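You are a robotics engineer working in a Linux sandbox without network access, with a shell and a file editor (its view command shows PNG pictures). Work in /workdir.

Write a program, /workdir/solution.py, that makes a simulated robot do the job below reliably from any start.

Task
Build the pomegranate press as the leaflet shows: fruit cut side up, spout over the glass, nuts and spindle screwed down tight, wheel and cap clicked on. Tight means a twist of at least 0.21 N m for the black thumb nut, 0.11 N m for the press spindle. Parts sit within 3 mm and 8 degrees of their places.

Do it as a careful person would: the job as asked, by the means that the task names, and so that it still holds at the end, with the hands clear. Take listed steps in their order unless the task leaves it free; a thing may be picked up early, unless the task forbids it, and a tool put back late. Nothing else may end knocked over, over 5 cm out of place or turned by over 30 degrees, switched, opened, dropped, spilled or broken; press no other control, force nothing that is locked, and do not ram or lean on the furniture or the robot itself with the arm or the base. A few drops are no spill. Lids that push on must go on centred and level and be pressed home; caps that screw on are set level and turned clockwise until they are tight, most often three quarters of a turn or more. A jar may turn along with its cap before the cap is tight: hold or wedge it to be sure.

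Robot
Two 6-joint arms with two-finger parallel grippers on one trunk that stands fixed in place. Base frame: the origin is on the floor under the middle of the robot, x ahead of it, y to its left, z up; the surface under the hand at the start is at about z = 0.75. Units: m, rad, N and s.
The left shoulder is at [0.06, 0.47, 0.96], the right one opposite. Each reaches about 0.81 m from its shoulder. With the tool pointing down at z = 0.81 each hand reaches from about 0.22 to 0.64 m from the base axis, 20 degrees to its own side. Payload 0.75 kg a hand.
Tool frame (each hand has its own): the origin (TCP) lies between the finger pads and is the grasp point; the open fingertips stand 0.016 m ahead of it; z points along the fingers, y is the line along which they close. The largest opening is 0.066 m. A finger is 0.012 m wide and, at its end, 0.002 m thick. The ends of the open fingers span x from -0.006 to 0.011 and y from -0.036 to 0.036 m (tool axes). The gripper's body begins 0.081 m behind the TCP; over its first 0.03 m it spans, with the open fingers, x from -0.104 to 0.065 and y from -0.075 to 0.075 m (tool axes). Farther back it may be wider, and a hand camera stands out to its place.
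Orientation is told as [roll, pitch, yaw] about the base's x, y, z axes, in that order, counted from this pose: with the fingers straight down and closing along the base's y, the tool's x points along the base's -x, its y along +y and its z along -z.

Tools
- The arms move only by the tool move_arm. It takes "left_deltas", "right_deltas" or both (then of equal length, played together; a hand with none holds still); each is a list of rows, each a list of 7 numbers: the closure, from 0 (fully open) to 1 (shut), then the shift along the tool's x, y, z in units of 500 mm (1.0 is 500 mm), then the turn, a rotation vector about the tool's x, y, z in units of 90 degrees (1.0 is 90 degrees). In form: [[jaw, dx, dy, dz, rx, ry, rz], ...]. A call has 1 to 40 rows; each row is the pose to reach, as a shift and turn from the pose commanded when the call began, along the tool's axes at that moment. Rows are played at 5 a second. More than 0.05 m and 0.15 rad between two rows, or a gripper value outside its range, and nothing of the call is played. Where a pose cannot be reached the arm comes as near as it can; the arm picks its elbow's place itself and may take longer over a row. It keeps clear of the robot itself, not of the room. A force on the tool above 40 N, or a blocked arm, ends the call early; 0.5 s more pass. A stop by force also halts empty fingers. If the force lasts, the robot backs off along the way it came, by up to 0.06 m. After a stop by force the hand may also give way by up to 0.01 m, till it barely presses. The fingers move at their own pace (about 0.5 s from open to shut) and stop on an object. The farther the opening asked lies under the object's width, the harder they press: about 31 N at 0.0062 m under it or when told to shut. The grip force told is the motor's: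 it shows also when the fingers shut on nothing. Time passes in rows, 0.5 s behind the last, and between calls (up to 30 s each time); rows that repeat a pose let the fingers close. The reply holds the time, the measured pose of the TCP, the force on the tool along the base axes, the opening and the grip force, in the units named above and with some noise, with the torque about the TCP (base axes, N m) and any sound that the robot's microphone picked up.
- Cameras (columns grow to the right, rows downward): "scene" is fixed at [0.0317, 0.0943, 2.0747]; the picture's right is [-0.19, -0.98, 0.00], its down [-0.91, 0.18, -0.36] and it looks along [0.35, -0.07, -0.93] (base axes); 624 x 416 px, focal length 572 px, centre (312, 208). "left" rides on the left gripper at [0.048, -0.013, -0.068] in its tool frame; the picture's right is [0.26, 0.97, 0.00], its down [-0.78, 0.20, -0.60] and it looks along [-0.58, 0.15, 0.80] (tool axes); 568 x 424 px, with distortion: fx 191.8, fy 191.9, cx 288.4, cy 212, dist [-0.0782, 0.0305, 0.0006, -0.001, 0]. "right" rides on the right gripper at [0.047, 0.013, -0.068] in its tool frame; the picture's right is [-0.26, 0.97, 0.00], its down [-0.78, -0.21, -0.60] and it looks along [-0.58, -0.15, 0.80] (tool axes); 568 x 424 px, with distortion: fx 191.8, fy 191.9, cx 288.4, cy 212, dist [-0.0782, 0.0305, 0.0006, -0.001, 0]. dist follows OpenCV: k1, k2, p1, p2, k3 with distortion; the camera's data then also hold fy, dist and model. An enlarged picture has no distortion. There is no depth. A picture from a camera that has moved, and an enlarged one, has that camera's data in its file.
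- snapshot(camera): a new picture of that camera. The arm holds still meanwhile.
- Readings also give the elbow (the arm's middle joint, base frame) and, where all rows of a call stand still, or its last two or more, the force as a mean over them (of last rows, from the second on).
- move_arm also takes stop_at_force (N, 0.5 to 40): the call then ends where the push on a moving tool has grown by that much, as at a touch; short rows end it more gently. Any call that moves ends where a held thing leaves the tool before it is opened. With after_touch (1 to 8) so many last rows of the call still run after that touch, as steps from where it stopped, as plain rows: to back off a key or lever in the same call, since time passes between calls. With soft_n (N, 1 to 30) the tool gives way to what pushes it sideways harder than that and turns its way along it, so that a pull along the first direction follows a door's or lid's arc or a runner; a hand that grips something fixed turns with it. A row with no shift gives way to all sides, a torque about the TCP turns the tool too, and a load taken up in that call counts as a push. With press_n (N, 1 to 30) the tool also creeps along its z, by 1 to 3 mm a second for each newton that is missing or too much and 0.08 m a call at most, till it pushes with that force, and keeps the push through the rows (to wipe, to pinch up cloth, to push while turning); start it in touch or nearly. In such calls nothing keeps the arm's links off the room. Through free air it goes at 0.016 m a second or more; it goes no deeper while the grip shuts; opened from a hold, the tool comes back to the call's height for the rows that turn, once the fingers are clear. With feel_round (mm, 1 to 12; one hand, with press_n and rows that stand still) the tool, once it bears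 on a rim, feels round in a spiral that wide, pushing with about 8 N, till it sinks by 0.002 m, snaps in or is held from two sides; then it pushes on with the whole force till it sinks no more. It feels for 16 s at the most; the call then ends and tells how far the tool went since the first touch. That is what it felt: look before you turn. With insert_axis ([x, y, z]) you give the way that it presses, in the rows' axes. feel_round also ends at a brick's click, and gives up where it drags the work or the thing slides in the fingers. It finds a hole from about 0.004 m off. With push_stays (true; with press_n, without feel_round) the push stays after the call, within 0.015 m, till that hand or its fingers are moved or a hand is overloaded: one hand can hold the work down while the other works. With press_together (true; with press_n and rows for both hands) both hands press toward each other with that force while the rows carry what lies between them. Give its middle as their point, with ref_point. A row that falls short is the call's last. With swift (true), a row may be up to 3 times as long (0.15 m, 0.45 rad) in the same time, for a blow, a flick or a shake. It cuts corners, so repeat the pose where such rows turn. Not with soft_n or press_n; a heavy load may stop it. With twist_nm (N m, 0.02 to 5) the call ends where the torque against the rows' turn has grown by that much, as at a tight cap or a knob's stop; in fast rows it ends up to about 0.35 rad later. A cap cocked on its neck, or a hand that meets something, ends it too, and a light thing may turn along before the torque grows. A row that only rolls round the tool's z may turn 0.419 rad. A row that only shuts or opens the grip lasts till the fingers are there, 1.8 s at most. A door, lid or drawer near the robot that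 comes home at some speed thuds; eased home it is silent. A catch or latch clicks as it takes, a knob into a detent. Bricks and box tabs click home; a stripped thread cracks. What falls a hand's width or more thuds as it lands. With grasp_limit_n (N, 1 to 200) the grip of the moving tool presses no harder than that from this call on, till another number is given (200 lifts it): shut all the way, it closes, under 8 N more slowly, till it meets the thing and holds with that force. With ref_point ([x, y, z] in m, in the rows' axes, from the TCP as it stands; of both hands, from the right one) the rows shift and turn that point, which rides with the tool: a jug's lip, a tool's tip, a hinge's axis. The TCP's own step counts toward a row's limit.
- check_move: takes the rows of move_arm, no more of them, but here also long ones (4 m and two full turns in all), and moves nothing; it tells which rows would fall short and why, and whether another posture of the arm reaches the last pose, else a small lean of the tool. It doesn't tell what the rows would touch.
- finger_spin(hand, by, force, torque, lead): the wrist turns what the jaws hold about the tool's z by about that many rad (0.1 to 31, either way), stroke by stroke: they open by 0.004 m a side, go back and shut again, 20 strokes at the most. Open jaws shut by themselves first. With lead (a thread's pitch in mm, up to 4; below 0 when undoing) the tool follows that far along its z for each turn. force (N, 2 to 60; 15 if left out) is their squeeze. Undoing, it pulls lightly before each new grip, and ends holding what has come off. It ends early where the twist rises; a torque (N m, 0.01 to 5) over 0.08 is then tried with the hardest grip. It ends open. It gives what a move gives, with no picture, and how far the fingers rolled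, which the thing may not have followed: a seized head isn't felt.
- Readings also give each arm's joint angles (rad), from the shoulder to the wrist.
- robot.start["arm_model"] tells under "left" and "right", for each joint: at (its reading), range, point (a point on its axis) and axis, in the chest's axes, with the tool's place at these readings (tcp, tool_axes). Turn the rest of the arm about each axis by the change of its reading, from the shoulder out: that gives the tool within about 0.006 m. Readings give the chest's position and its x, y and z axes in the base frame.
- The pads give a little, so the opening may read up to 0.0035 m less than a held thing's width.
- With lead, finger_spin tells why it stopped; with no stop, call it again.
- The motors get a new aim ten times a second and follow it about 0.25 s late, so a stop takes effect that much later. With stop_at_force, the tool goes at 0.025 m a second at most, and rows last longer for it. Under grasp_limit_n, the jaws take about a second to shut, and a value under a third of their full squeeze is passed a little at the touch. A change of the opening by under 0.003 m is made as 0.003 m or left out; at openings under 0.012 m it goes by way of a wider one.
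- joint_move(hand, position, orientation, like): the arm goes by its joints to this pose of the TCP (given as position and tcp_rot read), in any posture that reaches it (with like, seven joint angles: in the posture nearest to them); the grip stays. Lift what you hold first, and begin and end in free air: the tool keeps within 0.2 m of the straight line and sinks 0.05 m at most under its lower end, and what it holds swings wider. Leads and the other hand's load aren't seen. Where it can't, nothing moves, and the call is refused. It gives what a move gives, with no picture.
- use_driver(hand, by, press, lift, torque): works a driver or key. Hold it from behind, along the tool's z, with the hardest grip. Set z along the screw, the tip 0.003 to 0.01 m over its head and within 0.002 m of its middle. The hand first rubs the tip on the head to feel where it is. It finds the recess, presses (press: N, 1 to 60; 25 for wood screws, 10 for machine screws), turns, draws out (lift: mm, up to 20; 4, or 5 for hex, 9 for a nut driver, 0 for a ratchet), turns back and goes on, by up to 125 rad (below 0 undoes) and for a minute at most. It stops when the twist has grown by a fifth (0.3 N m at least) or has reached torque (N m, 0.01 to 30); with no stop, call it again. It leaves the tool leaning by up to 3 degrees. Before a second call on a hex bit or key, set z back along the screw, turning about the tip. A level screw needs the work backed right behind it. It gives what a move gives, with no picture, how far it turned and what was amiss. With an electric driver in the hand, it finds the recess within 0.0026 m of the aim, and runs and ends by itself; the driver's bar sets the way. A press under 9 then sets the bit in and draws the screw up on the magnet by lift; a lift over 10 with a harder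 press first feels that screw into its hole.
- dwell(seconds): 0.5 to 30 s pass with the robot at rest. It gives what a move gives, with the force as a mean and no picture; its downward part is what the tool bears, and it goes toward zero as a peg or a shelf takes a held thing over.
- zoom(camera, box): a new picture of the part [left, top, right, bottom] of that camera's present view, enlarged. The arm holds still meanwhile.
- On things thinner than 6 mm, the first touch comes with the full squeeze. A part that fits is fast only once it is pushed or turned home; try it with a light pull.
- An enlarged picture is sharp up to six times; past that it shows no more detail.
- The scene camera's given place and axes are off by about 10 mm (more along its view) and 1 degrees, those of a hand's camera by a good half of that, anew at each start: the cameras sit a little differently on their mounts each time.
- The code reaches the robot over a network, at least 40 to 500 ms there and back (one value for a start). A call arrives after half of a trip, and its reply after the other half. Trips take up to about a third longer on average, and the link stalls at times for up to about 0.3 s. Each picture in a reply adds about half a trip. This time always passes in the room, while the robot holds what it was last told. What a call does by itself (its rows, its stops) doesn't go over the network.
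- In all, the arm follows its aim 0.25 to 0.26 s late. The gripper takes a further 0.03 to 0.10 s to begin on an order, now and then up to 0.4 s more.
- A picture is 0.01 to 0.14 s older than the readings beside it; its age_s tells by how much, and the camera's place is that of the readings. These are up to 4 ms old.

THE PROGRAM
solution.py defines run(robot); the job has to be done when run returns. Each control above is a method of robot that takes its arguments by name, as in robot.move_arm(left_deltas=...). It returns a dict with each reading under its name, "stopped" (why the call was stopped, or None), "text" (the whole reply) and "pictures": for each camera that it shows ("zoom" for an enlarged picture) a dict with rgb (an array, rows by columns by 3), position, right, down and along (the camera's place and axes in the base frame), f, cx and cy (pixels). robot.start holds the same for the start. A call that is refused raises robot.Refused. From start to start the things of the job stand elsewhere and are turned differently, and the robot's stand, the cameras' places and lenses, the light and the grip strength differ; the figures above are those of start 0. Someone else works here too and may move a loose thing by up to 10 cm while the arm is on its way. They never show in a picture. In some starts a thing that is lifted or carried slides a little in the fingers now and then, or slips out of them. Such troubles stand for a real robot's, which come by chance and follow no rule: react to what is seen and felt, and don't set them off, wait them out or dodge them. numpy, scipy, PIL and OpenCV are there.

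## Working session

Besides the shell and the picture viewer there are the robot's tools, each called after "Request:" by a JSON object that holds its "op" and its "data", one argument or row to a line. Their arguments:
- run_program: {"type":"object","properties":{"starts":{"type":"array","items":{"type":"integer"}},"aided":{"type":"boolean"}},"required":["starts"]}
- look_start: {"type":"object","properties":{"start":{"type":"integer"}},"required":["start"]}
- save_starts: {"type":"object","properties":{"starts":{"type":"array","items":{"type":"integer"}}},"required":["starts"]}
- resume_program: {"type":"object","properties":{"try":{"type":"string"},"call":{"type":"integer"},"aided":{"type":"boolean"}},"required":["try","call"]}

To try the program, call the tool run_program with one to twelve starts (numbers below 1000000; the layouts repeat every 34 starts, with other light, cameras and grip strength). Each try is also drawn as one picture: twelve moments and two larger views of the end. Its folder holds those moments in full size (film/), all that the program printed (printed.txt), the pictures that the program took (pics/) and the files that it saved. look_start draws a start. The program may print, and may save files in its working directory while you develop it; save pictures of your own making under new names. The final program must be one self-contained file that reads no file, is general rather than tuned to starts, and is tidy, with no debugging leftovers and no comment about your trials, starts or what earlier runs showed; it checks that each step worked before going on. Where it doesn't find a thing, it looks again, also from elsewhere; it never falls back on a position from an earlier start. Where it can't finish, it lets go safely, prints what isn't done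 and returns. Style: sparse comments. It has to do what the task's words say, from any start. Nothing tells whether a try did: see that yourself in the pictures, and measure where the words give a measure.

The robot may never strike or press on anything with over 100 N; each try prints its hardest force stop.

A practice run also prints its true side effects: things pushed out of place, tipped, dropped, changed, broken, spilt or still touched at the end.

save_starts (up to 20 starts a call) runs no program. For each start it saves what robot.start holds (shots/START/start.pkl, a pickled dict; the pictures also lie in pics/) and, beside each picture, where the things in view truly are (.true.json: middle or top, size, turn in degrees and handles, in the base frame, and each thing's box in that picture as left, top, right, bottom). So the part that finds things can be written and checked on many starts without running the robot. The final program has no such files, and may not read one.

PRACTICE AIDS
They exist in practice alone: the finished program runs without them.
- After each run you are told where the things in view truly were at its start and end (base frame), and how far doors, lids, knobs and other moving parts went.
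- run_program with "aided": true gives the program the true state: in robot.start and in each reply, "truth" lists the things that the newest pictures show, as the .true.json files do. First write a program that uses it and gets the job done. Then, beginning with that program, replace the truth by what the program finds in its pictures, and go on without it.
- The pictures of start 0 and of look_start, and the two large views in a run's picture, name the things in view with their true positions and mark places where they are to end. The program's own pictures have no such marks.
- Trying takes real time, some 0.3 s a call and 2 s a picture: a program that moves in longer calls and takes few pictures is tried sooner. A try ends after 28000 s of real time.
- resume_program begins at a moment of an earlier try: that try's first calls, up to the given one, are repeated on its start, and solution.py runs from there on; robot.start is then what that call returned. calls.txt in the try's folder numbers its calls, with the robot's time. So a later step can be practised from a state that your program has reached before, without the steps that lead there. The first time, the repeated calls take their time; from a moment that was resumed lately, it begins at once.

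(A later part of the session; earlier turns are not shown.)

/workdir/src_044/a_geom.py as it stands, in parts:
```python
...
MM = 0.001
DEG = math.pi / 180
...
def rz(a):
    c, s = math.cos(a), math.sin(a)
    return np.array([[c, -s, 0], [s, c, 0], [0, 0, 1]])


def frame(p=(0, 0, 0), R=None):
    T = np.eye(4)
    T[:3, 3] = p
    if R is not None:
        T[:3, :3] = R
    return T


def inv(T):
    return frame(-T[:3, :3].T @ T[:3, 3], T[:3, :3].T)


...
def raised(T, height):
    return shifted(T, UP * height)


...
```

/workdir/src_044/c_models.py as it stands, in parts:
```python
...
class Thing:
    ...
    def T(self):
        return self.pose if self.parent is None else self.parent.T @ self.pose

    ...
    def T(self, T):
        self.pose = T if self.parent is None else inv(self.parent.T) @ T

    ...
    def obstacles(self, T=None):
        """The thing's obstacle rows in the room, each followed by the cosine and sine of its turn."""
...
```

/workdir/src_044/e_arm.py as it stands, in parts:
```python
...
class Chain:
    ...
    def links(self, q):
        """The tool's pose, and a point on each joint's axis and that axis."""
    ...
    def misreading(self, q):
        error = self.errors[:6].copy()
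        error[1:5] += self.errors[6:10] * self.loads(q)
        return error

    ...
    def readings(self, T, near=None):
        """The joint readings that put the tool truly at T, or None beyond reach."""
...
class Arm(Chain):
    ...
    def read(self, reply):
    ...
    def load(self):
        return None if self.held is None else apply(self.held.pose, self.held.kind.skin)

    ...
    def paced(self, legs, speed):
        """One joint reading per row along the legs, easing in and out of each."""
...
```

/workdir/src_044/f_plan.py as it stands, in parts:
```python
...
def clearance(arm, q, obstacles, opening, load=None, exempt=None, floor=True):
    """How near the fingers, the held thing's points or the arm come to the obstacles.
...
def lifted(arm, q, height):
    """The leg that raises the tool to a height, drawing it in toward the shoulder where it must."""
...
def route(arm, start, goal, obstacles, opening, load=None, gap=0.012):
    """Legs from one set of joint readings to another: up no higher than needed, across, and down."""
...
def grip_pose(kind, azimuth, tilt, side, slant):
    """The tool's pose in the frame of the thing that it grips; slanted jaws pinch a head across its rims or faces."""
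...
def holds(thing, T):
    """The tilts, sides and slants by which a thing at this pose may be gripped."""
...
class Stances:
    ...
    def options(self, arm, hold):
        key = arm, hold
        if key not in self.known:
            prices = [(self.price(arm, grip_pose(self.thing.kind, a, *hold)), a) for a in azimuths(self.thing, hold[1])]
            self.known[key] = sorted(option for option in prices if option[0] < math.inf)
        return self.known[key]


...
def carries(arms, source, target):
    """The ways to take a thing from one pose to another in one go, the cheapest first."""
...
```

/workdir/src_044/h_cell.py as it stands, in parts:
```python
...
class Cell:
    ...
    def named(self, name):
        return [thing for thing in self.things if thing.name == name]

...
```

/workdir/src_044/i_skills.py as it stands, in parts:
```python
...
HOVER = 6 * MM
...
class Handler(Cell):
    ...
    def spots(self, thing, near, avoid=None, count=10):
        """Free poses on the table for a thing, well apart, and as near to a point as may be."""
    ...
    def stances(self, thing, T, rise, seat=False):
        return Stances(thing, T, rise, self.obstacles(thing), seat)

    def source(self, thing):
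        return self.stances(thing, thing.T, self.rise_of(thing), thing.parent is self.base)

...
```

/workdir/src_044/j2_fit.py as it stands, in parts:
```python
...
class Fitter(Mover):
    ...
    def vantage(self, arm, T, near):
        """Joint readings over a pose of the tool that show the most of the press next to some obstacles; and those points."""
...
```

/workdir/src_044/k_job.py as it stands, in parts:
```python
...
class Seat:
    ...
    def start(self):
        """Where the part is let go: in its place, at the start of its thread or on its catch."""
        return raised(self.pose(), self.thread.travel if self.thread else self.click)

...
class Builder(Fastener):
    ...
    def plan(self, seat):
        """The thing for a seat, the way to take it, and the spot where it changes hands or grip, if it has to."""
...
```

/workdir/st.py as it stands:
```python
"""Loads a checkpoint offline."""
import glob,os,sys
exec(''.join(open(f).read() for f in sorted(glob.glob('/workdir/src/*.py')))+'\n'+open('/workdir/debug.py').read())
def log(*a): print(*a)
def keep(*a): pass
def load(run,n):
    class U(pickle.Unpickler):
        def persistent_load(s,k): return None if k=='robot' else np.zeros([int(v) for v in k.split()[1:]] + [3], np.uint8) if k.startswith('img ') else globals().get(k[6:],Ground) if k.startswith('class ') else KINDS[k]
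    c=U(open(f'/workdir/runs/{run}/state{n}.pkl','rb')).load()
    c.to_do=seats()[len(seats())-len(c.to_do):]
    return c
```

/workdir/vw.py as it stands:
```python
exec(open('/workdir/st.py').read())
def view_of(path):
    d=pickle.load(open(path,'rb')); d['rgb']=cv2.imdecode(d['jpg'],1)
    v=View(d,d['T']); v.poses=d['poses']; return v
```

View /workdir/v/a.png

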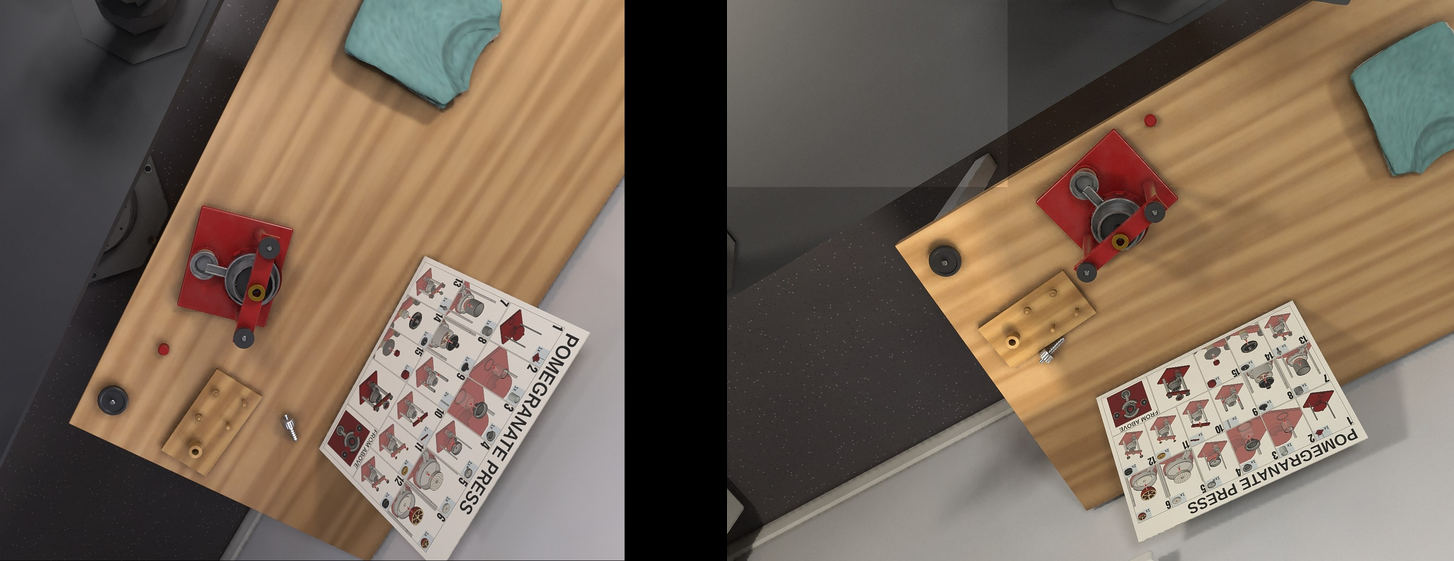

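```bash
cd /workdir && grep -h 'crossbar' runs/044_start40/log.txt | grep -E '^plan|^pick' | cut -c1-100; cat > t.py <<'E'
exec(open('/workdir/vw.py').read())
np.set_printoptions(precision=2)
c=load('044_start40',683); seat=c.to_do[0]
thing,way,spot=c.plan(seat); arm=way.arm; goal=thing.T@grip_pose(thing.kind,*way.grip); q=arm.readings(raised(goal,.012)); print(q, np.array(lifted(arm,q,1.0))[:6,2:5].T)
for run,n in (('044_start40',1216),('044_start49',1217)):
    c=load(run,n); seat=c.to_do[0]; seat.guides=[c.named(x)[0] for x in seat.over]; t=c.named('spindle')[0]
    print(run,t.T[:3,3],t.T[:3,2]); goal=c.base.T@seat.start(); src=c.source(t); tg=c.stances(t,goal,seat.rise+HOVER+2*MM,True)
    for nm,S in (('src',src),('tgt',tg)):
        print(nm,[(a.side[0],round(h[0]/DEG),round(h[2]/DEG),round(float(S.options(a,h)[0][0]),1)) for a in c.arms for h in holds(t,t.T) if S.options(a,h)])
    for spot in c.spots(t,goal[:3,3]):
        stop=c.stances(t,spot,0.02); a,b=carries(c.arms,src,stop),carries(c.arms,stop,tg)
        print((spot[:2,3]*1e3).astype(int),round(math.atan2(spot[1,2],spot[0,2])/DEG),'A'*bool(a)+'B'*bool(b),end='; ')
    print()
E
export OMP_NUM_THREADS=1 OPENBLAS_NUM_THREADS=1; python t.py | sed 's/  */ /g'
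```

```text
plan crossbar [(2.8, True)]
pick crossbar left az 0 tilt -41 1
plan crossbar [(2.4, True)]
pick crossbar left az 0 tilt -22 1
plan crossbar [(2.8, True)]
[0.93 1.12 0.78 0.63 0.71 2.14] [[0.78 0.79 0.8 0.8 0.81 0.8 ]
 [0.63 0.62 0.61 0.6 0.59 0.58]
 [0.71 0.73 0.74 0.75 0.77 0.79]]
044_start40 [ 0.66 -0.11 0.76] [-0.75 0.65 0.14]
src [('r', 90, -90, 1.7), ('r', 90, 90, 2.4), ('r', -30, -70, 2.2), ('r', -30, 70, 1.7), ('r', 30, -70, 3.9), ('r', 30, 70, 2.5), ('r', -42, -70, 1.6), ('r', -42, 70, 1.8), ('r', 42, -36, 3.4), ('r', 42, 70, 2.0), ('r', -124, -70, 3.3), ('r', 124, 70, 2.6), ('r', -136, -70, 2.6), ('r', 136, 70, 2.9)]
tgt [('l', 0, 0, 0.2), ('l', -12, 0, 0.3), ('l', 12, 0, 0.5), ('l', -22, 0, 0.5), ('l', 22, 0, 0.8), ('l', -32, 0, 0.8), ('l', 32, 0, 1.2), ('l', -41, 0, 1.2), ('l', 41, 0, 1.7), ('l', -50, 0, 1.6), ('l', 50, 0, 2.2), ('l', -60, 0, 2.1), ('l', 60, 0, 2.8), ('l', -72, 0, 2.9), ('l', 72, 0, 3.7), ('l', -85, 0, 3.9), ('l', 85, 0, 4.8), ('r', -50, 0, 1.8), ('r', 50, 0, 2.3), ('r', -60, 0, 2.3), ('r', 60, 0, 3.1), ('r', -72, 0, 3.1), ('r', 72, 0, 3.9), ('r', -85, 0, 4.2), ('r', 85, 0, 5.1)]
[514 184] 0 B; [346 296] 0 B; [526 140] 0 B; [523 147] 45 B; [511 195] 45 B; [535 103] 45 B; [528 130] 90 B; [540 86] 90 B; [516 182] 90 B; [564 135] 135 B; [552 187] 135 B; [576 91] 135 B; [581 168] 180 B; [569 220] 180 B; [593 124] 180 B; [564 208] -135 B; [576 164] -135 B; [552 260] -135 B; [528 217] -90 B; [516 269] -90 B; [540 173] -90 B; [507 220] -45 B; [519 176] -45 B; [495 272] -45 B; 
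044_start49 [ 0.57 -0.01 0.76] [ 0.24 -0.95 0.2 ]
src [('r', -30, -70, 1.8), ('r', -30, -36, 4.7), ('r', -30, 70, 1.6), ('r', 30, -70, 1.9), ('r', 30, 36, 4.1), ('r', 30, 70, 1.9), ('r', -42, -70, 2.6), ('r', -42, 70, 1.6), ('r', 42, -70, 1.8), ('r', 42, 70, 2.5)]
tgt [('l', 0, 0, 0.2), ('l', -12, 0, 0.4), ('l', 12, 0, 0.5), ('l', -22, 0, 0.6), ('l', 22, 0, 0.8), ('l', -32, 0, 0.8), ('l', 32, 0, 1.2), ('l', -41, 0, 1.2), ('l', 41, 0, 1.7), ('l', -50, 0, 1.6), ('l', 50, 0, 2.2), ('l', -60, 0, 2.1), ('l', 60, 0, 2.8), ('l', -72, 0, 2.9), ('l', 72, 0, 3.7), ('l', -85, 0, 4.0), ('l', 85, 0, 4.9), ('r', -60, 0, 2.6), ('r', 60, 0, 3.3), ('r', -72, 0, 3.7), ('r', 72, 0, 4.2), ('r', -85, 0, 5.1), ('r', 85, 0, 6.0)]
[498 240] 0 B; [350 352] 0 B; [510 196] 0 B; [508 200] 45 B; [496 252] 45 B; [520 156] 45 B; [512 182] 90 B; [524 138] 90 B; [504 230] 90 B; [547 192] 135 B; [535 240] 135 B; [559 148] 135 B; [565 224] 180 B; [553 272] 180 B; [577 180] 180 B; [547 263] -135 B; [559 219] -135 B; [535 311] -135 B; [512 273] -90 B; [524 229] -90 B; [500 321] -90 B; [496 255] -45 B; [488 303] -45 B; [508 211] -45 B; 
```

```bash
cd /workdir && grep -E 'TROUBLE the left|base 0|stops so far|vantage' runs/044_start40/log.txt | grep -B2 -A2 'stops so far' | grep -v TROUB| sed 's/  */ /g' | cut -c1-75 | head -14; grep -E 'checkpoint (711|7[0-9][0-9])' runs/044_start40/log.txt | tr '\n' ' '; cat > t.py <<'E'
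exec(open('/workdir/vw.py').read())
np.set_printoptions(precision=2)
c=load('044_start40',711); seat=c.to_do[0]; arm=c.arms[0]; thing=arm.held
for turn in (0,math.pi):
    tool=lambda h: raised(c.base.T@seat.start()@frame(R=rz(turn)),h)@inv(thing.pose)
    if arm.readings(tool(.04)) is None: continue
    q,_=c.vantage(arm,tool(seat.rise+HOVER),thing.obstacles(tool(seat.rise)@thing.pose))
    q0=arm.readings(frame((0.405,-0.1269,0.7907),arm.T[:3,:3]),arm.q)
    legs=route(arm,q0,q,c.obstacles(),arm.opening,arm.load(),0.01)
    for p in arm.paced(legs,0.032)[:8]:
        T,J,_=arm.links(p+arm.misreading(p)); print(p,(T[:3,3]*1e3).astype(int),(J[3]*1e3).astype(int),round(clearance(arm,p,c.obstacles(),arm.opening,arm.load(),floor=False)*1e3))
E
export OMP_NUM_THREADS=1 OPENBLAS_NUM_THREADS=1; python t.py | sed 's/  */ /g'
```

```text
 base 0.63 [-0.6 0.5 1.6 -0. 0. 0.1]
 vantage 0.69 [ 44. -22. 15.]
 left [ 395.6 -112.9 805.5] w 27.3 F [ 3.1 -4. -2. ] stops so far: 1, the h
 left [ 391.2 -103.7 826.9] w 27.3 F [ 2.3 -2.8 -0.7] stops so far: 2, the 
 left [383.3 -92.5 827.3] w 27.3 F [ 1.7 -3.2 -1.4] stops so far: 3, the ha
 left [373.3 -79.2 812.2] w 27.3 F [ 1. -1.1 -0.5] stops so far: 4, the har
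 left [364.2 -66. 816.3] w 27.3 F [ 1.7 -2.5 -1.1] stops so far: 5, the har
 left [571.5 73.8 793.2] w 27.3 F [0. 0.1 0.2] stops so far: 5, the hardest
 left [575.7 70.3 784. ] w 27.3 F [-5.4 4.6 0.9] stops so far: 5, the harde
 left [577.9 68.8 778.2] w 27.3 F [-9.3 4.9 4.4] stops so far: 5, the harde
 left [577.8 68.3 778.6] w 35.3 F [ 0.1 -0.7 -0.5] stops so far: 5, the har
 left [577.6 70.5 795.3] w 35.3 F [ 3. -0.9 -5.2] stops so far: 5, the hard
 left [577.7 70.6 795.8] w 66.1 F [ 4.2 -1. -5. ] stops so far: 5, the hard
 left [ 441.5 583.8 1031.3] w 66.1 F [6.4 3.3 0.6] stops so far: 5, the har
=== checkpoint 711 cpu 113 next crossbar === checkpoint 712 cpu 114 next crossbar === checkpoint 713 cpu 114 next crossbar === checkpoint 714 cpu 114 next crossbar === checkpoint 715 cpu 114 next crossbar === checkpoint 775 cpu 119 next washer  vantage 0.69 [ 44. -22. 15.]Traceback (most recent call last):
  File "/workdir/t.py", line 9, in <module>
    legs=route(arm,q0,q,c.obstacles(),arm.opening,arm.load(),0.01)
  File "<string>", line 1103, in route
  File "<string>", line 745, in tool
  File "<string>", line 736, in misreading
  File "<string>", line 727, in loads
  File "<string>", line 699, in links
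TypeError: 'NoneType' object is not subscriptable
```

```bash
cd /workdir && ls && wc -l src/*.py && cat src/k_job.py
```

```text
L
S
__pycache__
acc.py
build.py
cal0.pkl
cal1_0.pkl
cal1_14.pkl
cal1_7.pkl
debug.py
dev.py
ed.py
exc.py
exp1.py
fitarm.py
fr.pkl
fr.py
fr2.py
fr3.py
fr4.py
kin.py
lay.py
ld.py
m_collect.py
m_enter.py
m_exp.py
m_exp2.py
m_fric.py
m_run.py
meas.py
mont.py
ov.py
p1.py
p2.py
p3.py
pics
plot.py
resume.txt
runs
servo.py
sfm.py
shots
sim.py
sim_extra.py
solution.py
sp.py
src
src_031
src_042
src_043
src_044
st.py
start0
stop.txt
t.py
t0.txt
t1.txt
t2.py
t_survey.py
tmp.pkl
v
vw.py
   132 src/a_geom.py
   119 src/b_shapes.py
   173 src/c_models.py
   237 src/d_vision.py
   374 src/e_arm.py
   194 src/f_plan.py
   289 src/g_survey.py
   246 src/h_cell.py
   250 src/i_skills.py
   180 src/j1_drag.py
   175 src/j2_fit.py
    65 src/j3_screw.py
   177 src/k_job.py
  2611 total


# ---------------------------------------------------------------- the job

class Seat:
    """A part's place on the base, and how far above where it is let go it begins to engage (mm).

    `over` names the parts on which it is centred, wherever they have come to sit; a `loose` seat does not centre it.
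    A part that clicks on rests `click` too high till it is pressed home.
    """

    def __init__(self, name, at, rise, over=(), loose=False, thread=None, click=0):
        self.name, self.at, self.rise = name, np.array(at) * MM, rise * MM
        self.over, self.loose, self.thread, self.click = over, loose, thread, click * MM
        self.guides, self.part, self.slack = [], None, max(2.8, rise / 30) * MM
        self.steps = self.setbacks = 0

    def pose(self):
        centres = [thing.pose[:2, 3] for thing in self.guides] + [self.at[:2]]
        return frame((*np.mean(centres, 0), self.at[2]))

    def start(self):
        """Where the part is let go: in its place, at the start of its thread or on its catch."""
        return raised(self.pose(), self.thread.travel if self.thread else self.click)

    @property
    def ringed(self):
        """Those of the guides that lie free till this part is round them."""
        return [thing for thing in self.guides if thing.seat.rise == 0]

    @property
    def tender(self):
        """The things that a part which feels for its way would push about."""
        return self.ringed + [t for thing in self.guides for inner in thing.seat.ringed for t in (inner, thing)]

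    def is_filled(self):
        if self.part.parent is None or any(norm(thing.pose[:2, 3] - self.at[:2]) > 2.7 * MM for thing in self.ringed):
            return False
        return norm(self.part.pose[:2, 3] - self.at[:2]) < 3.5 * MM


def seats():
    return [Seat("glass", (0, RING_Y, 15.8), 4.2, loose=True),
            Seat("strainer", (0, RING_Y, 45.8), 12, ["glass"], loose=True),
            Seat("pan", (0, 0, 72), 7),
            Seat("disc", (0, 0, 76), 7, ["pan"]),
            Seat("fruit", (0, 0, 85), 0, ["disc"], loose=True),
            Seat("basket", (0, 0, 76), 36, ["disc", "fruit"], loose=True),
            Seat("plate", (0, 0, 112), 14.2, ["basket"], loose=True),
            *[Seat("column", (x, 0, 15.8), 176.4) for x in (-ROD_X, ROD_X)],
            Seat("crossbar", (0, 0, 155.8), 36.4),
            *[Seat("washer", (x, 0, 169.8), 22.4) for x in (-ROD_X, ROD_X)],
            *[Seat("nut", (x, 0, 173.8), 10.9, thread=Thread(7.5, 1.25, 0.3)) for x in (-ROD_X, ROD_X)],
            Seat("spindle", (0, 0, 144), 28, ["crossbar"], thread=Thread(10.2, 1.7, 0.18)),
            Seat("wheel", (0, 0, 198), 9, ["crossbar"], click=2),
            Seat("cap", (0, 0, 212.4), 4.8, ["wheel"], click=1.4)]


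class Builder(Fastener):
    """Works through the leaflet's steps."""

    def __init__(self, robot):
        super().__init__(robot)
        self.to_do, self.done, self.sited = seats(), [], False

    def candidates(self, seat):
        """The thing that sits badly in a seat, or else the loose ones that fit it."""
        things = [t for t in self.named(seat.name) if t.parent is not self.base or t.seat is seat]
        if all(t.T is None for t in things):
            self.search(things[0])
        return [t for t in things if t.parent is self.base] or [t for t in things if t.T is not None]

    def plan(self, seat):
        """The thing for a seat, the way to take it, and the spot where it changes hands or grip, if it has to."""
        random = np.random.default_rng(seat.steps)

        def best(source, target):
            ways = carries(self.arms, source, target)
            return sorted(ways, key=lambda way: way.price + 0.3 * seat.setbacks * random.normal())[:1]

        goal, options = self.base.T @ seat.start(), []
        ends = {t: (self.source(t), self.stances(t, goal, seat.rise + HOVER + 2 * MM, True)) for t in self.candidates(seat)}
        for thing, (source, target) in ends.items():
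            options += [(way.price, thing, way, None) for way in best(source, target)]
        if min([9] + [option[0] for option in options]) > 5:
            for thing, (source, target) in ends.items():
                for spot in self.spots(thing, goal[:3, 3]):
                    stop = self.stances(thing, spot, 0.02)
                    onward = best(stop, target)
                    for first, second in itertools.product(onward and best(source, stop), onward):
                        options.append((2 + max(first.price, second.price) + 0.3 * min(first.price, second.price), thing, first, spot))
        if not options:
            raise Trouble(f"no way is found to bring the {seat.name} to its place")
        log(f"plan {seat.name} {sorted((round(float(o[0]), 1), o[3] is None) for o in options)[:4]}")  #DBG
        return min(options, key=lambda option: option[0])[1:]

    def install(self, seat):
        """Does the next piece of work on a seat; tells whether its part is in place for good."""
        seat.guides = [self.named(name)[0] for name in seat.over]
        if seat.part is not None and seat.part.parent is self.base:
            return self.screw_down(seat.part, seat) if seat.thread else self.click_on(seat.part, seat)
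        thing, way, spot = self.plan(seat)
        if spot is not None:
            self.move_over(way, thing, spot)
            return False
        self.pick(way.arm, thing, way.grip)
        thing.seat, seat.part, way.arm.clicked = seat, None, False
        self.fit_in(way.arm, seat, way.turn)
        self.put(way.arm, self.base)
        clicked = bool(seat.click) and way.arm.clicked
        excess = self.inspect(way.arm, thing, seat.pose() if clicked else seat.start())
        if not clicked and (abs(excess) > seat.slack or not self.centre(way.arm, thing, way.grip)):
            raise Trouble(f"the {thing.name} does not sit right")
        seat.part = thing
        return clicked or not (seat.click or seat.thread)

    def click_on(self, thing, seat):
        arm = self.push_home(thing)
        excess = self.inspect(arm, thing, seat.pose())
        if not arm.clicked and excess > seat.click / 2:
            seat.part = thing if excess < seat.click + seat.slack else None
            raise Trouble(f"the {thing.name} has not clicked on")
        return True

    def step(self):
        self.let_go()
        if self.rack is None:
            return self.get_bearings()
        begun = any(t.seat is self.to_do[0] and t.parent is self.base for t in self.things)
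        if self.done and not begun and not self.done[-1].is_filled():
            self.done[-1].part = None
            self.to_do.insert(0, self.done.pop())
        self.take_stock()
        too_far = self.headroom(self.base.T) < 0 and all(t.parent is not self.base for t in self.named("column"))
        self.sited = not too_far and (self.sited or not self.shut_in(self.base.T))
        if not self.sited:
            self.sited = self.bring_base_nearer()
        elif self.install(self.to_do[0]):
            self.done.append(self.to_do.pop(0))

    def build(self):
        while self.to_do and self.to_do[0].setbacks < 7 and self.to_do[0].steps < 20:
            seat = self.to_do[0]
            seat.steps += 1
            try:
                self.step()
            except (Trouble, self.robot.Refused) as trouble:
                print(f"Setback with the {seat.name}: {trouble}")
                log("TROUBLE", trouble)  #DBG
                seat.setbacks += 1
            checkpoint(self)  #DBG

    def unload(self):
        """Lowers whatever is still held till it bears on something, and opens the hand."""
        for arm in self.arms:
            if arm.held is not None:
                self.sink(arm, raised(arm.T, TABLE - apply(arm.T, arm.load())[:, 2].min()), 0, 0.006, stop_at_force=18)
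                self.put(arm, None)

    def stand_back(self):
        for action in (self.let_go, self.unload, self.make_room):
            try:
                action()
            except (Trouble, self.robot.Refused) as trouble:
                print(f"While standing back: {trouble}")


def run(robot):
    builder = Builder(robot)
    try:
        builder.build()
    finally:
        builder.stand_back()
    if builder.to_do:
        print("Not done:", ", ".join(seat.name for seat in builder.to_do))
    else:
        print("The press is built.")
```

```bash
cd /workdir && cat src/i_skills.py src/f_plan.py
```

```text
# ---------------------------------------------------------------- taking and setting down

HOVER = 6 * MM


def resting_poses(thing):
    """The ways in which a thing may be left on the table, at the origin."""
    kind = thing.kind
    if thing.name != "spindle" and not (thing.name == "column" and lies(thing.T)):
        return [frame((0, 0, TABLE), rz(yaw)) for yaw in np.arange(0, kind.symmetry or 0.1, 30 * DEG)]
    slope = math.asin(thing.T[2, 2]) if abs(thing.T[2, 2]) < 0.25 else 10 * DEG * (thing.name == "spindle")
    poses = [lying((0, 0, 0), yaw, slope, kind) for yaw in np.arange(8) * math.pi / 4]
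    return [raised(T, TABLE - apply(T, kind.skin)[:, 2].min()) for T in poses]


class Handler(Cell):
    """Takes things and sets them down."""

    def above(self, arm, T, height):
        """Joint readings over a pose of the tool, this high or as near to it as the arm comes."""
        best = q = arm.readings(T)
        if q is None:
            raise Trouble("a pose is out of reach")
        for rise in (height / 2, height):
            leg = lifted(arm, q, T[2, 3] + rise)
            best = best if leg is None else leg[-1]
        return best

    def lookout(self, arm, T, height, thing):
        """Joint readings for a look at a thing: from over a pose of the tool where that shows it well."""
        for rise in height + np.arange(5) * 0.015 if not lies(thing.T) else ():
            q = self.above(arm, T, rise)
            if arm.covers(apply(inv(arm.tool(q)) @ thing.T, thing.kind.skin)).mean() > 0.95:
                return q
        return self.overlook(arm, thing, self.above(arm, T, height))

    def overlook(self, arm, thing, near):
        """Joint readings, not far from given ones, from which the hand's camera looks down on a thing."""
        marks, options = apply(thing.T, thing.kind.skin), []
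        rays = [ry(-angle * DEG)[:, 2] for angle in (12, 40)]
        for azimuth, tilt, ray, far in itertools.product(np.arange(12) * math.tau / 12, TILTS[:13], rays, (0.14, 0.18, 0.24)):
            T = hand_pose(marks.mean(0), azimuth, tilt, arm.mount[:3, 3] * (1, 0, 1) + far * ray)
            q = arm.readings(T)
            if q is not None and arm.covers(apply(inv(T), marks)).all():
                options.append((6 * T[2, :3] @ ray + 0.2 * norm(q - near) + 5 * far + 0.2 * strain(q), q))
        obstacles, others = self.obstacles(), self.blockers(arm, thing)[1:]
        for _, q in sorted(options, key=lambda option: option[0]):
            eye = arm.camera(q)[0][:3, 3]
            hidden = np.any([shape.hides(apply(inv(T), marks + 3 * MM * UP), apply(inv(T), eye)) for shape, T in others], 0)
            if clearance(arm, q, obstacles, arm.opening) > 0.02 and (thing.parent or hidden.mean() < 0.2):
                return q
        return near

    def come_to(self, arm, q):
        """Goes straight to joint readings where the tool hardly turns on the way, and else by a free way."""
        if norm(offset(arm.T, arm.tool(q))[3:]) < 0.2 and norm(offset(arm.T, arm.tool(q))[:2]) < 0.03:
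            arm.line(arm.tool(q))
        else:
            self.travel(arm, q, gap=0.006)

    def find_close(self, arm, thing):
        """Measures a thing that is about to be taken; tells how far it is from where it was thought to be."""
        before = thing.T
        if lies(before):
            return self.find_lying_close(arm, thing)
        turn = 3 if thing.kind.symmetry else 0.01
        lean = 0.3 if thing.parent is None else 1.5
        fit = self.sight(arm, thing, [5, 5, 1.5], [lean, lean, turn])
        if fit.score < 0.25:
            thing.lose()
        thing.T = fit.T if thing.parent else level(fit.T, fit.T[2, 3])
        return norm(offset(before, fit.T)[:2])

    def find_lying_close(self, arm, thing):
        kind, before = thing.kind, thing.T
        view = self.aim(arm, thing, 0.015)
        centre = [*apply(before, (0, 0, kind.at)), math.atan2(before[1, 2], before[0, 2]), math.asin(before[2, 2])]
        fit = match_metal([(view, view.steeliness(2.5))], kind, centre, [5 * MM, 5 * MM, 1.5 * MM, 8 * DEG, 6 * DEG])
        keep(view, [(kind.shape, fit.T)], thing.name)  #DBG
        log(f"  lying {thing.name} score {fit.score:.2f} tilt {tilt_of(fit.T) / DEG:.0f} {mmdeg(offset(before, fit.T))}")  #DBG
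        if fit.score < 0.3:
            thing.lose()
        thing.T = fit.T
        return norm(apply(fit.T, (0, 0, kind.at)) - centre[:3])

    def grasp(self, arm, thing, grip):
        """Looks closely at a thing and brings the open fingers round it."""
        if arm.jaw > 0:
            arm.set_jaw(FULL_OPENING)
        for _ in range(2):
            goal = thing.T @ grip_pose(thing.kind, *grip)
            over = thing.obstacles()[:, 7].max() - goal[2, 3] + 0.022
            self.travel(arm, self.lookout(arm, goal, over + 0.015 + 0.03 * max(lean_of(goal), 0), thing))
            if self.find_close(arm, thing) < 0.012:
                return self.reach_round(arm, thing, grip)
            if self.source(thing).price(arm, grip_pose(thing.kind, *grip)) == math.inf:
                break
        raise Trouble(f"the {thing.name} has shifted")

    def reach_round(self, arm, thing, grip):
        goal = thing.T @ grip_pose(thing.kind, *grip)
        over = thing.obstacles()[:, 7].max() - goal[2, 3] + 0.022
        arm.set_jaw(thing.kind.ajar if thing.parent is self.base else thing.kind.open)
        self.come_to(arm, self.above(arm, goal, over - 0.002))
        if norm(arm.stray(goal, (0, 0, 0))[:2]) > 6 * MM and arm.readings(raised(goal, over - 0.008), arm.q) is not None:
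            arm.line(raised(goal, over - 0.008))
        arm.settle(raised(goal, arm.T[2, 3] - goal[2, 3]), within=1.0 * MM, slack=4 * MM, tries=3)
        arm.line(raised(goal, 1.0 * MM), 0.008)
        arm.settle(goal, within=0.8 * MM, slack=1.2 * MM, tries=4)

    def close_on(self, arm, thing, grip):
        kind, play = thing.kind, (15 if grip[3] else 5) * MM
        arm.set_jaw(0, kind.force)
        if not max(kind.width - play, 0.4 * kind.width) < arm.opening < kind.width + play:
            self.release(arm, thing)
            raise Trouble(f"the fingers did not close on the {thing.name}")
        thing.mount(arm)
        thing.pose[1, 3] -= apply(thing.pose, rz(grip[0]) @ (0, grip[2] * kind.aside, kind.at))[1]
        arm.held, arm.gripped, arm.as_taken = thing, arm.opening, thing.pose.copy()

    def pick(self, arm, thing, grip):
        log(f"pick {thing.name} {arm.side} az {grip[0] / DEG:.0f} tilt {grip[1] / DEG:.0f} {grip[2]}")  #DBG
        rise = self.rise_of(thing)
        self.grasp(arm, thing, grip)
        self.close_on(arm, thing, grip)
        self.lift(arm, raised(arm.T, rise))

    def lift(self, arm, goal):
        """Goes up to a pose, and on till the readings show that it has got there."""
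        arm.line(goal, 0.008)
        if goal[2, 3] - arm.T[2, 3] > 3 * MM:
            arm.settle(goal, within=3 * MM, slack=3 * MM, tries=3)

    def rise_of(self, thing):
        """How far a thing has to go straight up to come free."""
        if thing.parent is self.rack:
            return (0.045 if thing.name == "column" else 0.008) + HOVER
        return 0.012 if thing.parent is None else max(thing.seat.start()[2, 3] + thing.seat.rise - thing.pose[2, 3], 0) + HOVER

    def withdraw(self, arm, thing):
        height = thing.obstacles()[:, 7].max() + 0.022
        for T in (raised(arm.T, max(height - arm.T[2, 3], 0.005)), raised(arm.T, 0.012)):
            if arm.readings(T, arm.q) is not None:
                return arm.line(T, 0.012)

    def sight_held(self, arm):
        thing = arm.held
        view = self.aim(arm, thing, 8 * MM)
        turn = [3, 3, 2.5] if thing.kind.aside else [1, 3, 1.5]
        fit = self.sight(arm, thing, [1.5, 0.5, 1.5], turn, view, arm.T @ frame((0, 0, 0.01)))
        if fit.score < 0.2:
            raise Trouble(f"the {thing.name} does not sit in the fingers as it should")
        thing.T = fit.T
        return view

    def put(self, arm, parent):
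        thing, arm.held = arm.held, None
        thing.mount(parent)
        self.release(arm, thing)

    def release(self, arm, thing):
        arm.set_jaw(thing.kind.ajar)
        arm.relax()
        self.withdraw(arm, thing)
        arm.set_jaw(FULL_OPENING)

    def sink(self, arm, goal, depth, speed, **options):
        """Lowers the tool toward `depth` under the goal; tells how far above the goal it has stayed."""
        leg = arm.leg(arm.q, raised(goal, -depth))
        if leg is None:
            raise Trouble("the way down is out of reach")
        arm.follow([leg], speed, free=False, **options)
        log(f"  sink {mmdeg(-arm.stray(goal, (0, 0, 0.01)))}")  #DBG
        return arm.T[2, 3] - goal[2, 3]

    def set_down(self, arm, T, measure=True):
        """Stands the held thing on the table."""
        thing = arm.held
        self.travel(arm, self.above(arm, raised(T, 0.012) @ inv(thing.pose), 0.015))
        if measure and not lies(T):
            self.sight_held(arm)
        goal = T @ inv(thing.pose)
        arm.line(raised(goal, 5 * MM), 0.012)
        self.sink(arm, goal, 3.5 * MM, 0.003)
        self.put(arm, None)
        thing.T = thing.T if lies(T) else level(thing.T)

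    def spots(self, thing, near, avoid=None, count=10):
        """Free poses on the table for a thing, well apart, and as near to a point as may be."""
        step = 4 * MM
        grid = np.stack(np.meshgrid(np.arange(0.2, 0.7, step), np.arange(-0.5, 0.6, step), indexing="ij"), -1)
        points = np.c_[grid.reshape(-1, 2), np.full(grid[..., 0].size, TABLE)]
        others = self.obstacles(thing) if avoid is None else np.vstack([self.obstacles(thing), avoid])
        others[:, 6] = 0
        inland, bare = self.ground(points)
        room = np.float32(np.min([distances(points, others, False), inland + 0.004, bare + 0.014], 0).reshape(grid.shape[:2]))
        attitudes, found = resting_poses(thing), []
        for T in attitudes:
            footprint = np.zeros((81, 81), np.uint8)
            for skin in thing.kind.skins:
                cv2.fillConvexPoly(footprint, cv2.convexHull(np.int32(apply(T, skin)[:, 1::-1] / step + 40.5)), 1)
            free = cv2.erode(room, footprint, borderValue=0)
            price = np.where(free > 0.015, norm(grid - near[:2]) + 3 * np.maximum(0.04 - free, 0), np.inf)
            for _ in range(max(count // len(attitudes), count // 3)):
                if price.min() < np.inf:
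                    spot = grid[np.unravel_index(price.argmin(), price.shape)]
                    found.append(shifted(T, (*spot, 0)))
                    price[norm(grid - spot) < 0.045] = np.inf
        return found

    def stances(self, thing, T, rise, seat=False):
        return Stances(thing, T, rise, self.obstacles(thing), seat)

    def source(self, thing):
        return self.stances(thing, thing.T, self.rise_of(thing), thing.parent is self.base)

    def move_over(self, carry, thing, spot):
        self.pick(carry.arm, thing, carry.grip)
        self.set_down(carry.arm, spot @ frame(R=rz(carry.turn)))

    def put_away(self, arm):
        """Leaves the held thing on a free spot; one that has rolled far in the fingers is left for the table to right."""
        thing = arm.held
        for measure, pose in ((True, thing.pose), (False, arm.as_taken)):
            thing.pose, options = pose, []
            tips, obstacles = apply(inv(pose), finger_points(thing.kind.open)), self.obstacles()
            for spot, turn in itertools.product(self.spots(thing, arm.T[:3, 3]), np.arange(0, math.tau, thing.kind.symmetry or 15 * DEG)):
                spot = spot @ frame(R=rz(turn))
                gap = max(0.0, TABLE + 0.5 * MM - apply(spot, tips)[:, 2].min())
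                if gap < 0.012:
                    price = Stances(thing, raised(spot, gap), 0.02, obstacles).price(arm, inv(pose))
                    options.append((price + gap / MM, raised(spot, gap)))
            price, spot = min(options, key=lambda option: option[0], default=(math.inf, None))
            if price < math.inf:
                return self.set_down(arm, spot, measure)
        raise Trouble(f"there is no place to put the {thing.name} down")

    def let_go(self):
        """Gets both hands empty and up from the things."""
        for arm in self.arms:
            if arm.held is None and arm.jaw > 0:
                arm.set_jaw(min(arm.opening + 0.01, FULL_OPENING))
                arm.relax()
                arm.follow([lifted(arm, arm.q, max(1.0, arm.T[2, 3])) or [arm.q, arm.q]])
                arm.set_jaw(FULL_OPENING)
        for arm in self.arms:
            if arm.held is not None:
                self.put_away(arm)


# ---------------------------------------------------------------- keeping clear

def distances(points, obstacles, floor=True):
    """Signed distance from each point to the nearest obstacle or to the table."""
    x, y, hx, hy, r, wall, low, high, c, s = obstacles.T
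    dx, dy, z = points[:, :1] - x, points[:, 1:2] - y, points[:, 2:]
    u, v = np.abs(c * dx + s * dy) - hx, np.abs(c * dy - s * dx) - hy
    side = np.hypot(np.maximum(u, 0), np.maximum(v, 0)) + np.minimum(np.maximum(u, v), 0) - r
    side = np.where(wall > 0, np.abs(side + wall / 2) - wall / 2, side)
    over = np.maximum(low - z, z - high)
    gap = np.hypot(np.maximum(side, 0), np.maximum(over, 0)) + np.minimum(np.maximum(side, over), 0)
    return np.minimum(gap.min(1, initial=1.0), points[:, 2] - TABLE if floor else 1.0)


def finger_skin():
    points = []
    for z in (*np.arange(15.5, -20, -3), -22, -27, -33, -40, -50, -60):
        s = (15.5 - max(z, -40)) / 55.5
        low, high = (-1.6 - 20.4 * s, 8.4 + 10.5 * s) if z > -45 else (-29, 26)
        points += [(x, y, z) for x in np.linspace(low, high, 3 + 2 * (z < -10)) for y in (5.5 * s, 1.8 + 24.6 * s)]
    return np.array(points) * MM


def hand_balls():
    """Balls (middle and radius) that fill the gripper's body, its camera and its housing, with a margin."""
    balls = [(x, y, -96, 21) for x in (-10, 10) for y in np.linspace(-60, 60, 7)]
    balls += [(x, y, z, 20) for x, z in ((32, -85), (52, -76)) for y in (-14, 14)]
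    balls += [(x, y, z, 22) for x, z in ((-35, -122), (-60, -127), (-88, -116), (-82, -135)) for y in (-10, 10)]
    balls += [(0, 0, z, 42) for z in (-125, -150, -175, -200)]
    return np.array(balls) * MM


FINGER_SKIN, HAND_BALLS = finger_skin(), hand_balls()


def finger_points(opening):
    return np.vstack([(FINGER_SKIN + (0, opening / 2, 0)) * (1, side, 1) for side in (-1, 1)])


def clearance(arm, q, obstacles, opening, load=None, exempt=None, floor=True):
    """How near the fingers, the held thing's points or the arm come to the obstacles.

    The fingers are not checked against the `exempt` obstacles, which they are meant to touch.
    """
    T, joints, _ = arm.links(q + arm.misreading(q))
    tips = apply(T, finger_points(opening) if load is None else np.vstack([finger_points(opening), load]))
    limb = joints[3] + np.linspace(0.1, 1, 8)[:, None] * (joints[2] - joints[3])
    bulk = np.vstack([apply(T, HAND_BALLS[:, :3]), limb])
    everything = obstacles if exempt is None else np.vstack([obstacles, exempt])
    return min(distances(tips, obstacles, floor).min(), (distances(bulk, everything) - np.r_[HAND_BALLS[:, 3], [0.04] * 8]).min())


def lifted(arm, q, height):
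    """The leg that raises the tool to a height, drawing it in toward the shoulder where it must."""
    T = arm.tool(q)
    inward = unit((arm.shoulder - T[:3, 3] + T[:3, 2] * TOOL_LENGTH) * (1, 1, 0))
    for pull in (0, 0.01, 0.025, 0.05, 0.09):
        leg = arm.leg(q, shifted(T, UP * max(height - T[2, 3], 0) + inward * pull))
        if leg is not None:
            return leg
    return None


def route(arm, start, goal, obstacles, opening, load=None, gap=0.012):
    """Legs from one set of joint readings to another: up no higher than needed, across, and down."""
    ends = [arm.tool(q) for q in (start, goal)]
    floor = [clearance(arm, q, obstacles, opening, load) for q in (start, goal)]

    def clear(leg, least):
        return all(clearance(arm, q, obstacles, opening, load) >= least for q in leg[::-1])

    low, high = sorted(T[2, 3] for T in ends)
    least = [min(f - 1.5 * MM, 4 * MM) for f in floor]
    for loosely, height in itertools.product((load is None, True), [low, *np.arange(high, 1.2, 0.02)]):
        up, down = lifted(arm, start, height), lifted(arm, goal, height)
        if up is None or down is None:
            continue
        options = [arm.leg(up[-1], arm.tool(down[-1]), turns) for turns in (0, 1, -1)]
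        options = [leg for leg in options if leg is not None and np.abs(leg[-1] - down[-1]).max() < 0.05]
        if loosely:
            options.append(list(np.linspace(up[-1], down[-1], 2 + int(np.abs(up[-1] - down[-1]).max() / 0.03))))
        for across in options:
            if clear(across, gap) and clear(up, least[0]) and clear(down, least[1]):
                return [up, across, down[::-1]]
    return None


# ---------------------------------------------------------------- choosing grips

TILTS = np.array([0, -12, 12, -22, 22, -32, 32, -41, 41, -50, 50, -60, 60, -72, 72, -85, 85]) * DEG


def hand_pose(point, azimuth, tilt, grip=(0, 0, 0)):
    """The tool's pose with `grip` at the point; a positive tilt leans the hand back, away from the azimuth."""
    return frame(point, rz(azimuth) @ ry(-tilt) @ DOWN) @ frame(-np.array(grip, float))


def lean_of(T):
    return math.atan2(-T[2, 0], -T[2, 2])


def grip_pose(kind, azimuth, tilt, side, slant):
    """The tool's pose in the frame of the thing that it grips; slanted jaws pinch a head across its rims or faces."""
    if slant:
        grip = (3.4 * MM, 0, (22.5 if abs(slant) > 1 else 10.5) * MM)
        return frame((0, 0, kind.at), rz(azimuth) @ rx(slant)) @ hand_pose((0, 0, 0), 0, tilt, grip)
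    lift = 5 * MM * (abs(math.cos(tilt)) + abs(math.sin(tilt)) - 1) if kind.at < 0.013 else 0
    point = rz(azimuth) @ (0, side * kind.aside, kind.at + lift)
    return hand_pose(point, azimuth, tilt, (2.5 * MM * (tilt != 0), 0, 10.5 * MM))


def holds(thing, T):
    """The tilts, sides and slants by which a thing at this pose may be gripped."""
    found = list(itertools.product(TILTS, (1, -1) if thing.kind.aside else (1,), (0,)))
    if lies(T):
        found += [(sign * tilt * DEG, 1, 0) for tilt in (97, 110, 122, 133) for sign in (-1, 1)]
    if lies(T) and thing.name == "spindle":
        found += [(math.pi / 2, 1, sign * math.pi / 2) for sign in (-1, 1)]
        found += [(sign * tilt * DEG, 1, slant * DEG) for tilt in (30, 42, 124, 136) for sign in (-1, 1) for slant in (-70, -36, 36, 70)]
    return found


def azimuths(thing, side):
    return [a for a in np.arange(24) * math.tau / 24 if thing.name != "pan" or side * math.cos(a) > -0.7]


def strain(q):
    """A price for postures near a straight elbow, a straight wrist or the end of a joint's travel."""
    ends = np.minimum(q - JOINT_LOW, JOINT_HIGH - q)[[0, 1, 3, 4, 5]]
    return 2 * math.exp((0.3 - q[2]) / 0.15) + 3 * math.exp(-abs(q[4]) / 0.2) + (q[4] < 0) + np.exp(-ends / 0.1).sum() + 0.1 * q[3] ** 2


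class Stances:
    """The ways in which the arms can hold a thing at one pose and raise it straight by `rise`."""

    def __init__(self, thing, T, rise, obstacles, seat=False):
        self.thing, self.T, self.rise, self.seat, self.known = thing, T, rise, seat, {}
        self.opening, self.least = (thing.kind.ajar, -0.5 * MM) if seat else (thing.kind.open, 1.5 * MM)
        self.own = thing.obstacles(T)
        reach = norm(obstacles[:, :2] - T[:2, 3]) - norm(obstacles[:, 2:4]) - obstacles[:, 4]
        self.obstacles = obstacles[reach < 0.4]

    def price(self, arm, grip):
        T = self.T @ grip
        if abs(T[2, 1]) > 0.35 or T[2, 2] > 0.1 or apply(T, finger_points(self.opening))[:, 2].min() < TABLE - 1 * MM:
            return math.inf
        q = arm.readings(T)
        top = None if q is None else arm.readings(raised(T, self.rise), q)
        if top is None or np.abs(top - q).max() > 1.2:
            return math.inf
        gap = 1.0
        for height in np.r_[0, self.rise, np.arange(0.035, TABLE + 0.2 - T[2, 3], 0.035)]:
            on_way = arm.readings(raised(T, height), q) if height else q
            if on_way is not None:
                spare = clearance(arm, on_way, self.obstacles, self.opening, exempt=self.own, floor=False)
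                gap = min(gap, spare - 4 * MM * (height > self.rise + 0.01))
            if gap < self.least:
                return math.inf
        lean = lean_of(T)
        price = 4 * math.exp(-gap / (5 * MM)) + max(strain(q), strain(top)) + (lean / 0.8) ** 2 + 0.6 * max(lean, 0) + 3 * abs(T[2, 1])
        if self.seat and len(self.thing.kind.marks):
            marks = apply(inv(grip), self.thing.kind.marks)
            price += (~arm.covers(marks) | fingers(self.thing.kind.width, 2).hides(marks, arm.mount[:3, 3])).sum()
        return price

    def options(self, arm, hold):
        key = arm, hold
            prices = [(self.price(arm, grip_pose(self.thing.kind, a, *hold)), a) for a in azimuths(self.thing, hold[1])]
            self.known[key] = sorted(option for option in prices if option[0] < math.inf)


class Carry:
    """Which arm takes a thing, by which grip, and by how much it turns a round thing on the way."""

    def __init__(self, price, arm, grip, turn):
        self.price, self.arm, self.grip, self.turn = price, arm, grip, turn


def carries(arms, source, target):
    """The ways to take a thing from one pose to another in one go, the cheapest first."""
    kind, found = source.thing.kind, []
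    for hold, arm in itertools.product(holds(source.thing, source.T), arms):
        if not lies(target.T) and any((hold[0] / 0.8) ** 2 > carry.price for carry in found) or not source.options(arm, hold):
            continue
        for (first, a), (second, b) in itertools.product(source.options(arm, hold), target.options(arm, hold)):
            turn = wrap(b - a)
            if not kind.symmetry or abs(math.remainder(turn, kind.symmetry)) < 1e-6:
                swing = norm(rotvec(target.T[:3, :3] @ rz(turn) @ source.T[:3, :3].T))
                found.append(Carry(first + second + 0.1 * swing + (hold[2] != 0), arm, (a, *hold), turn))
    return sorted(found, key=lambda carry: carry.price)
```

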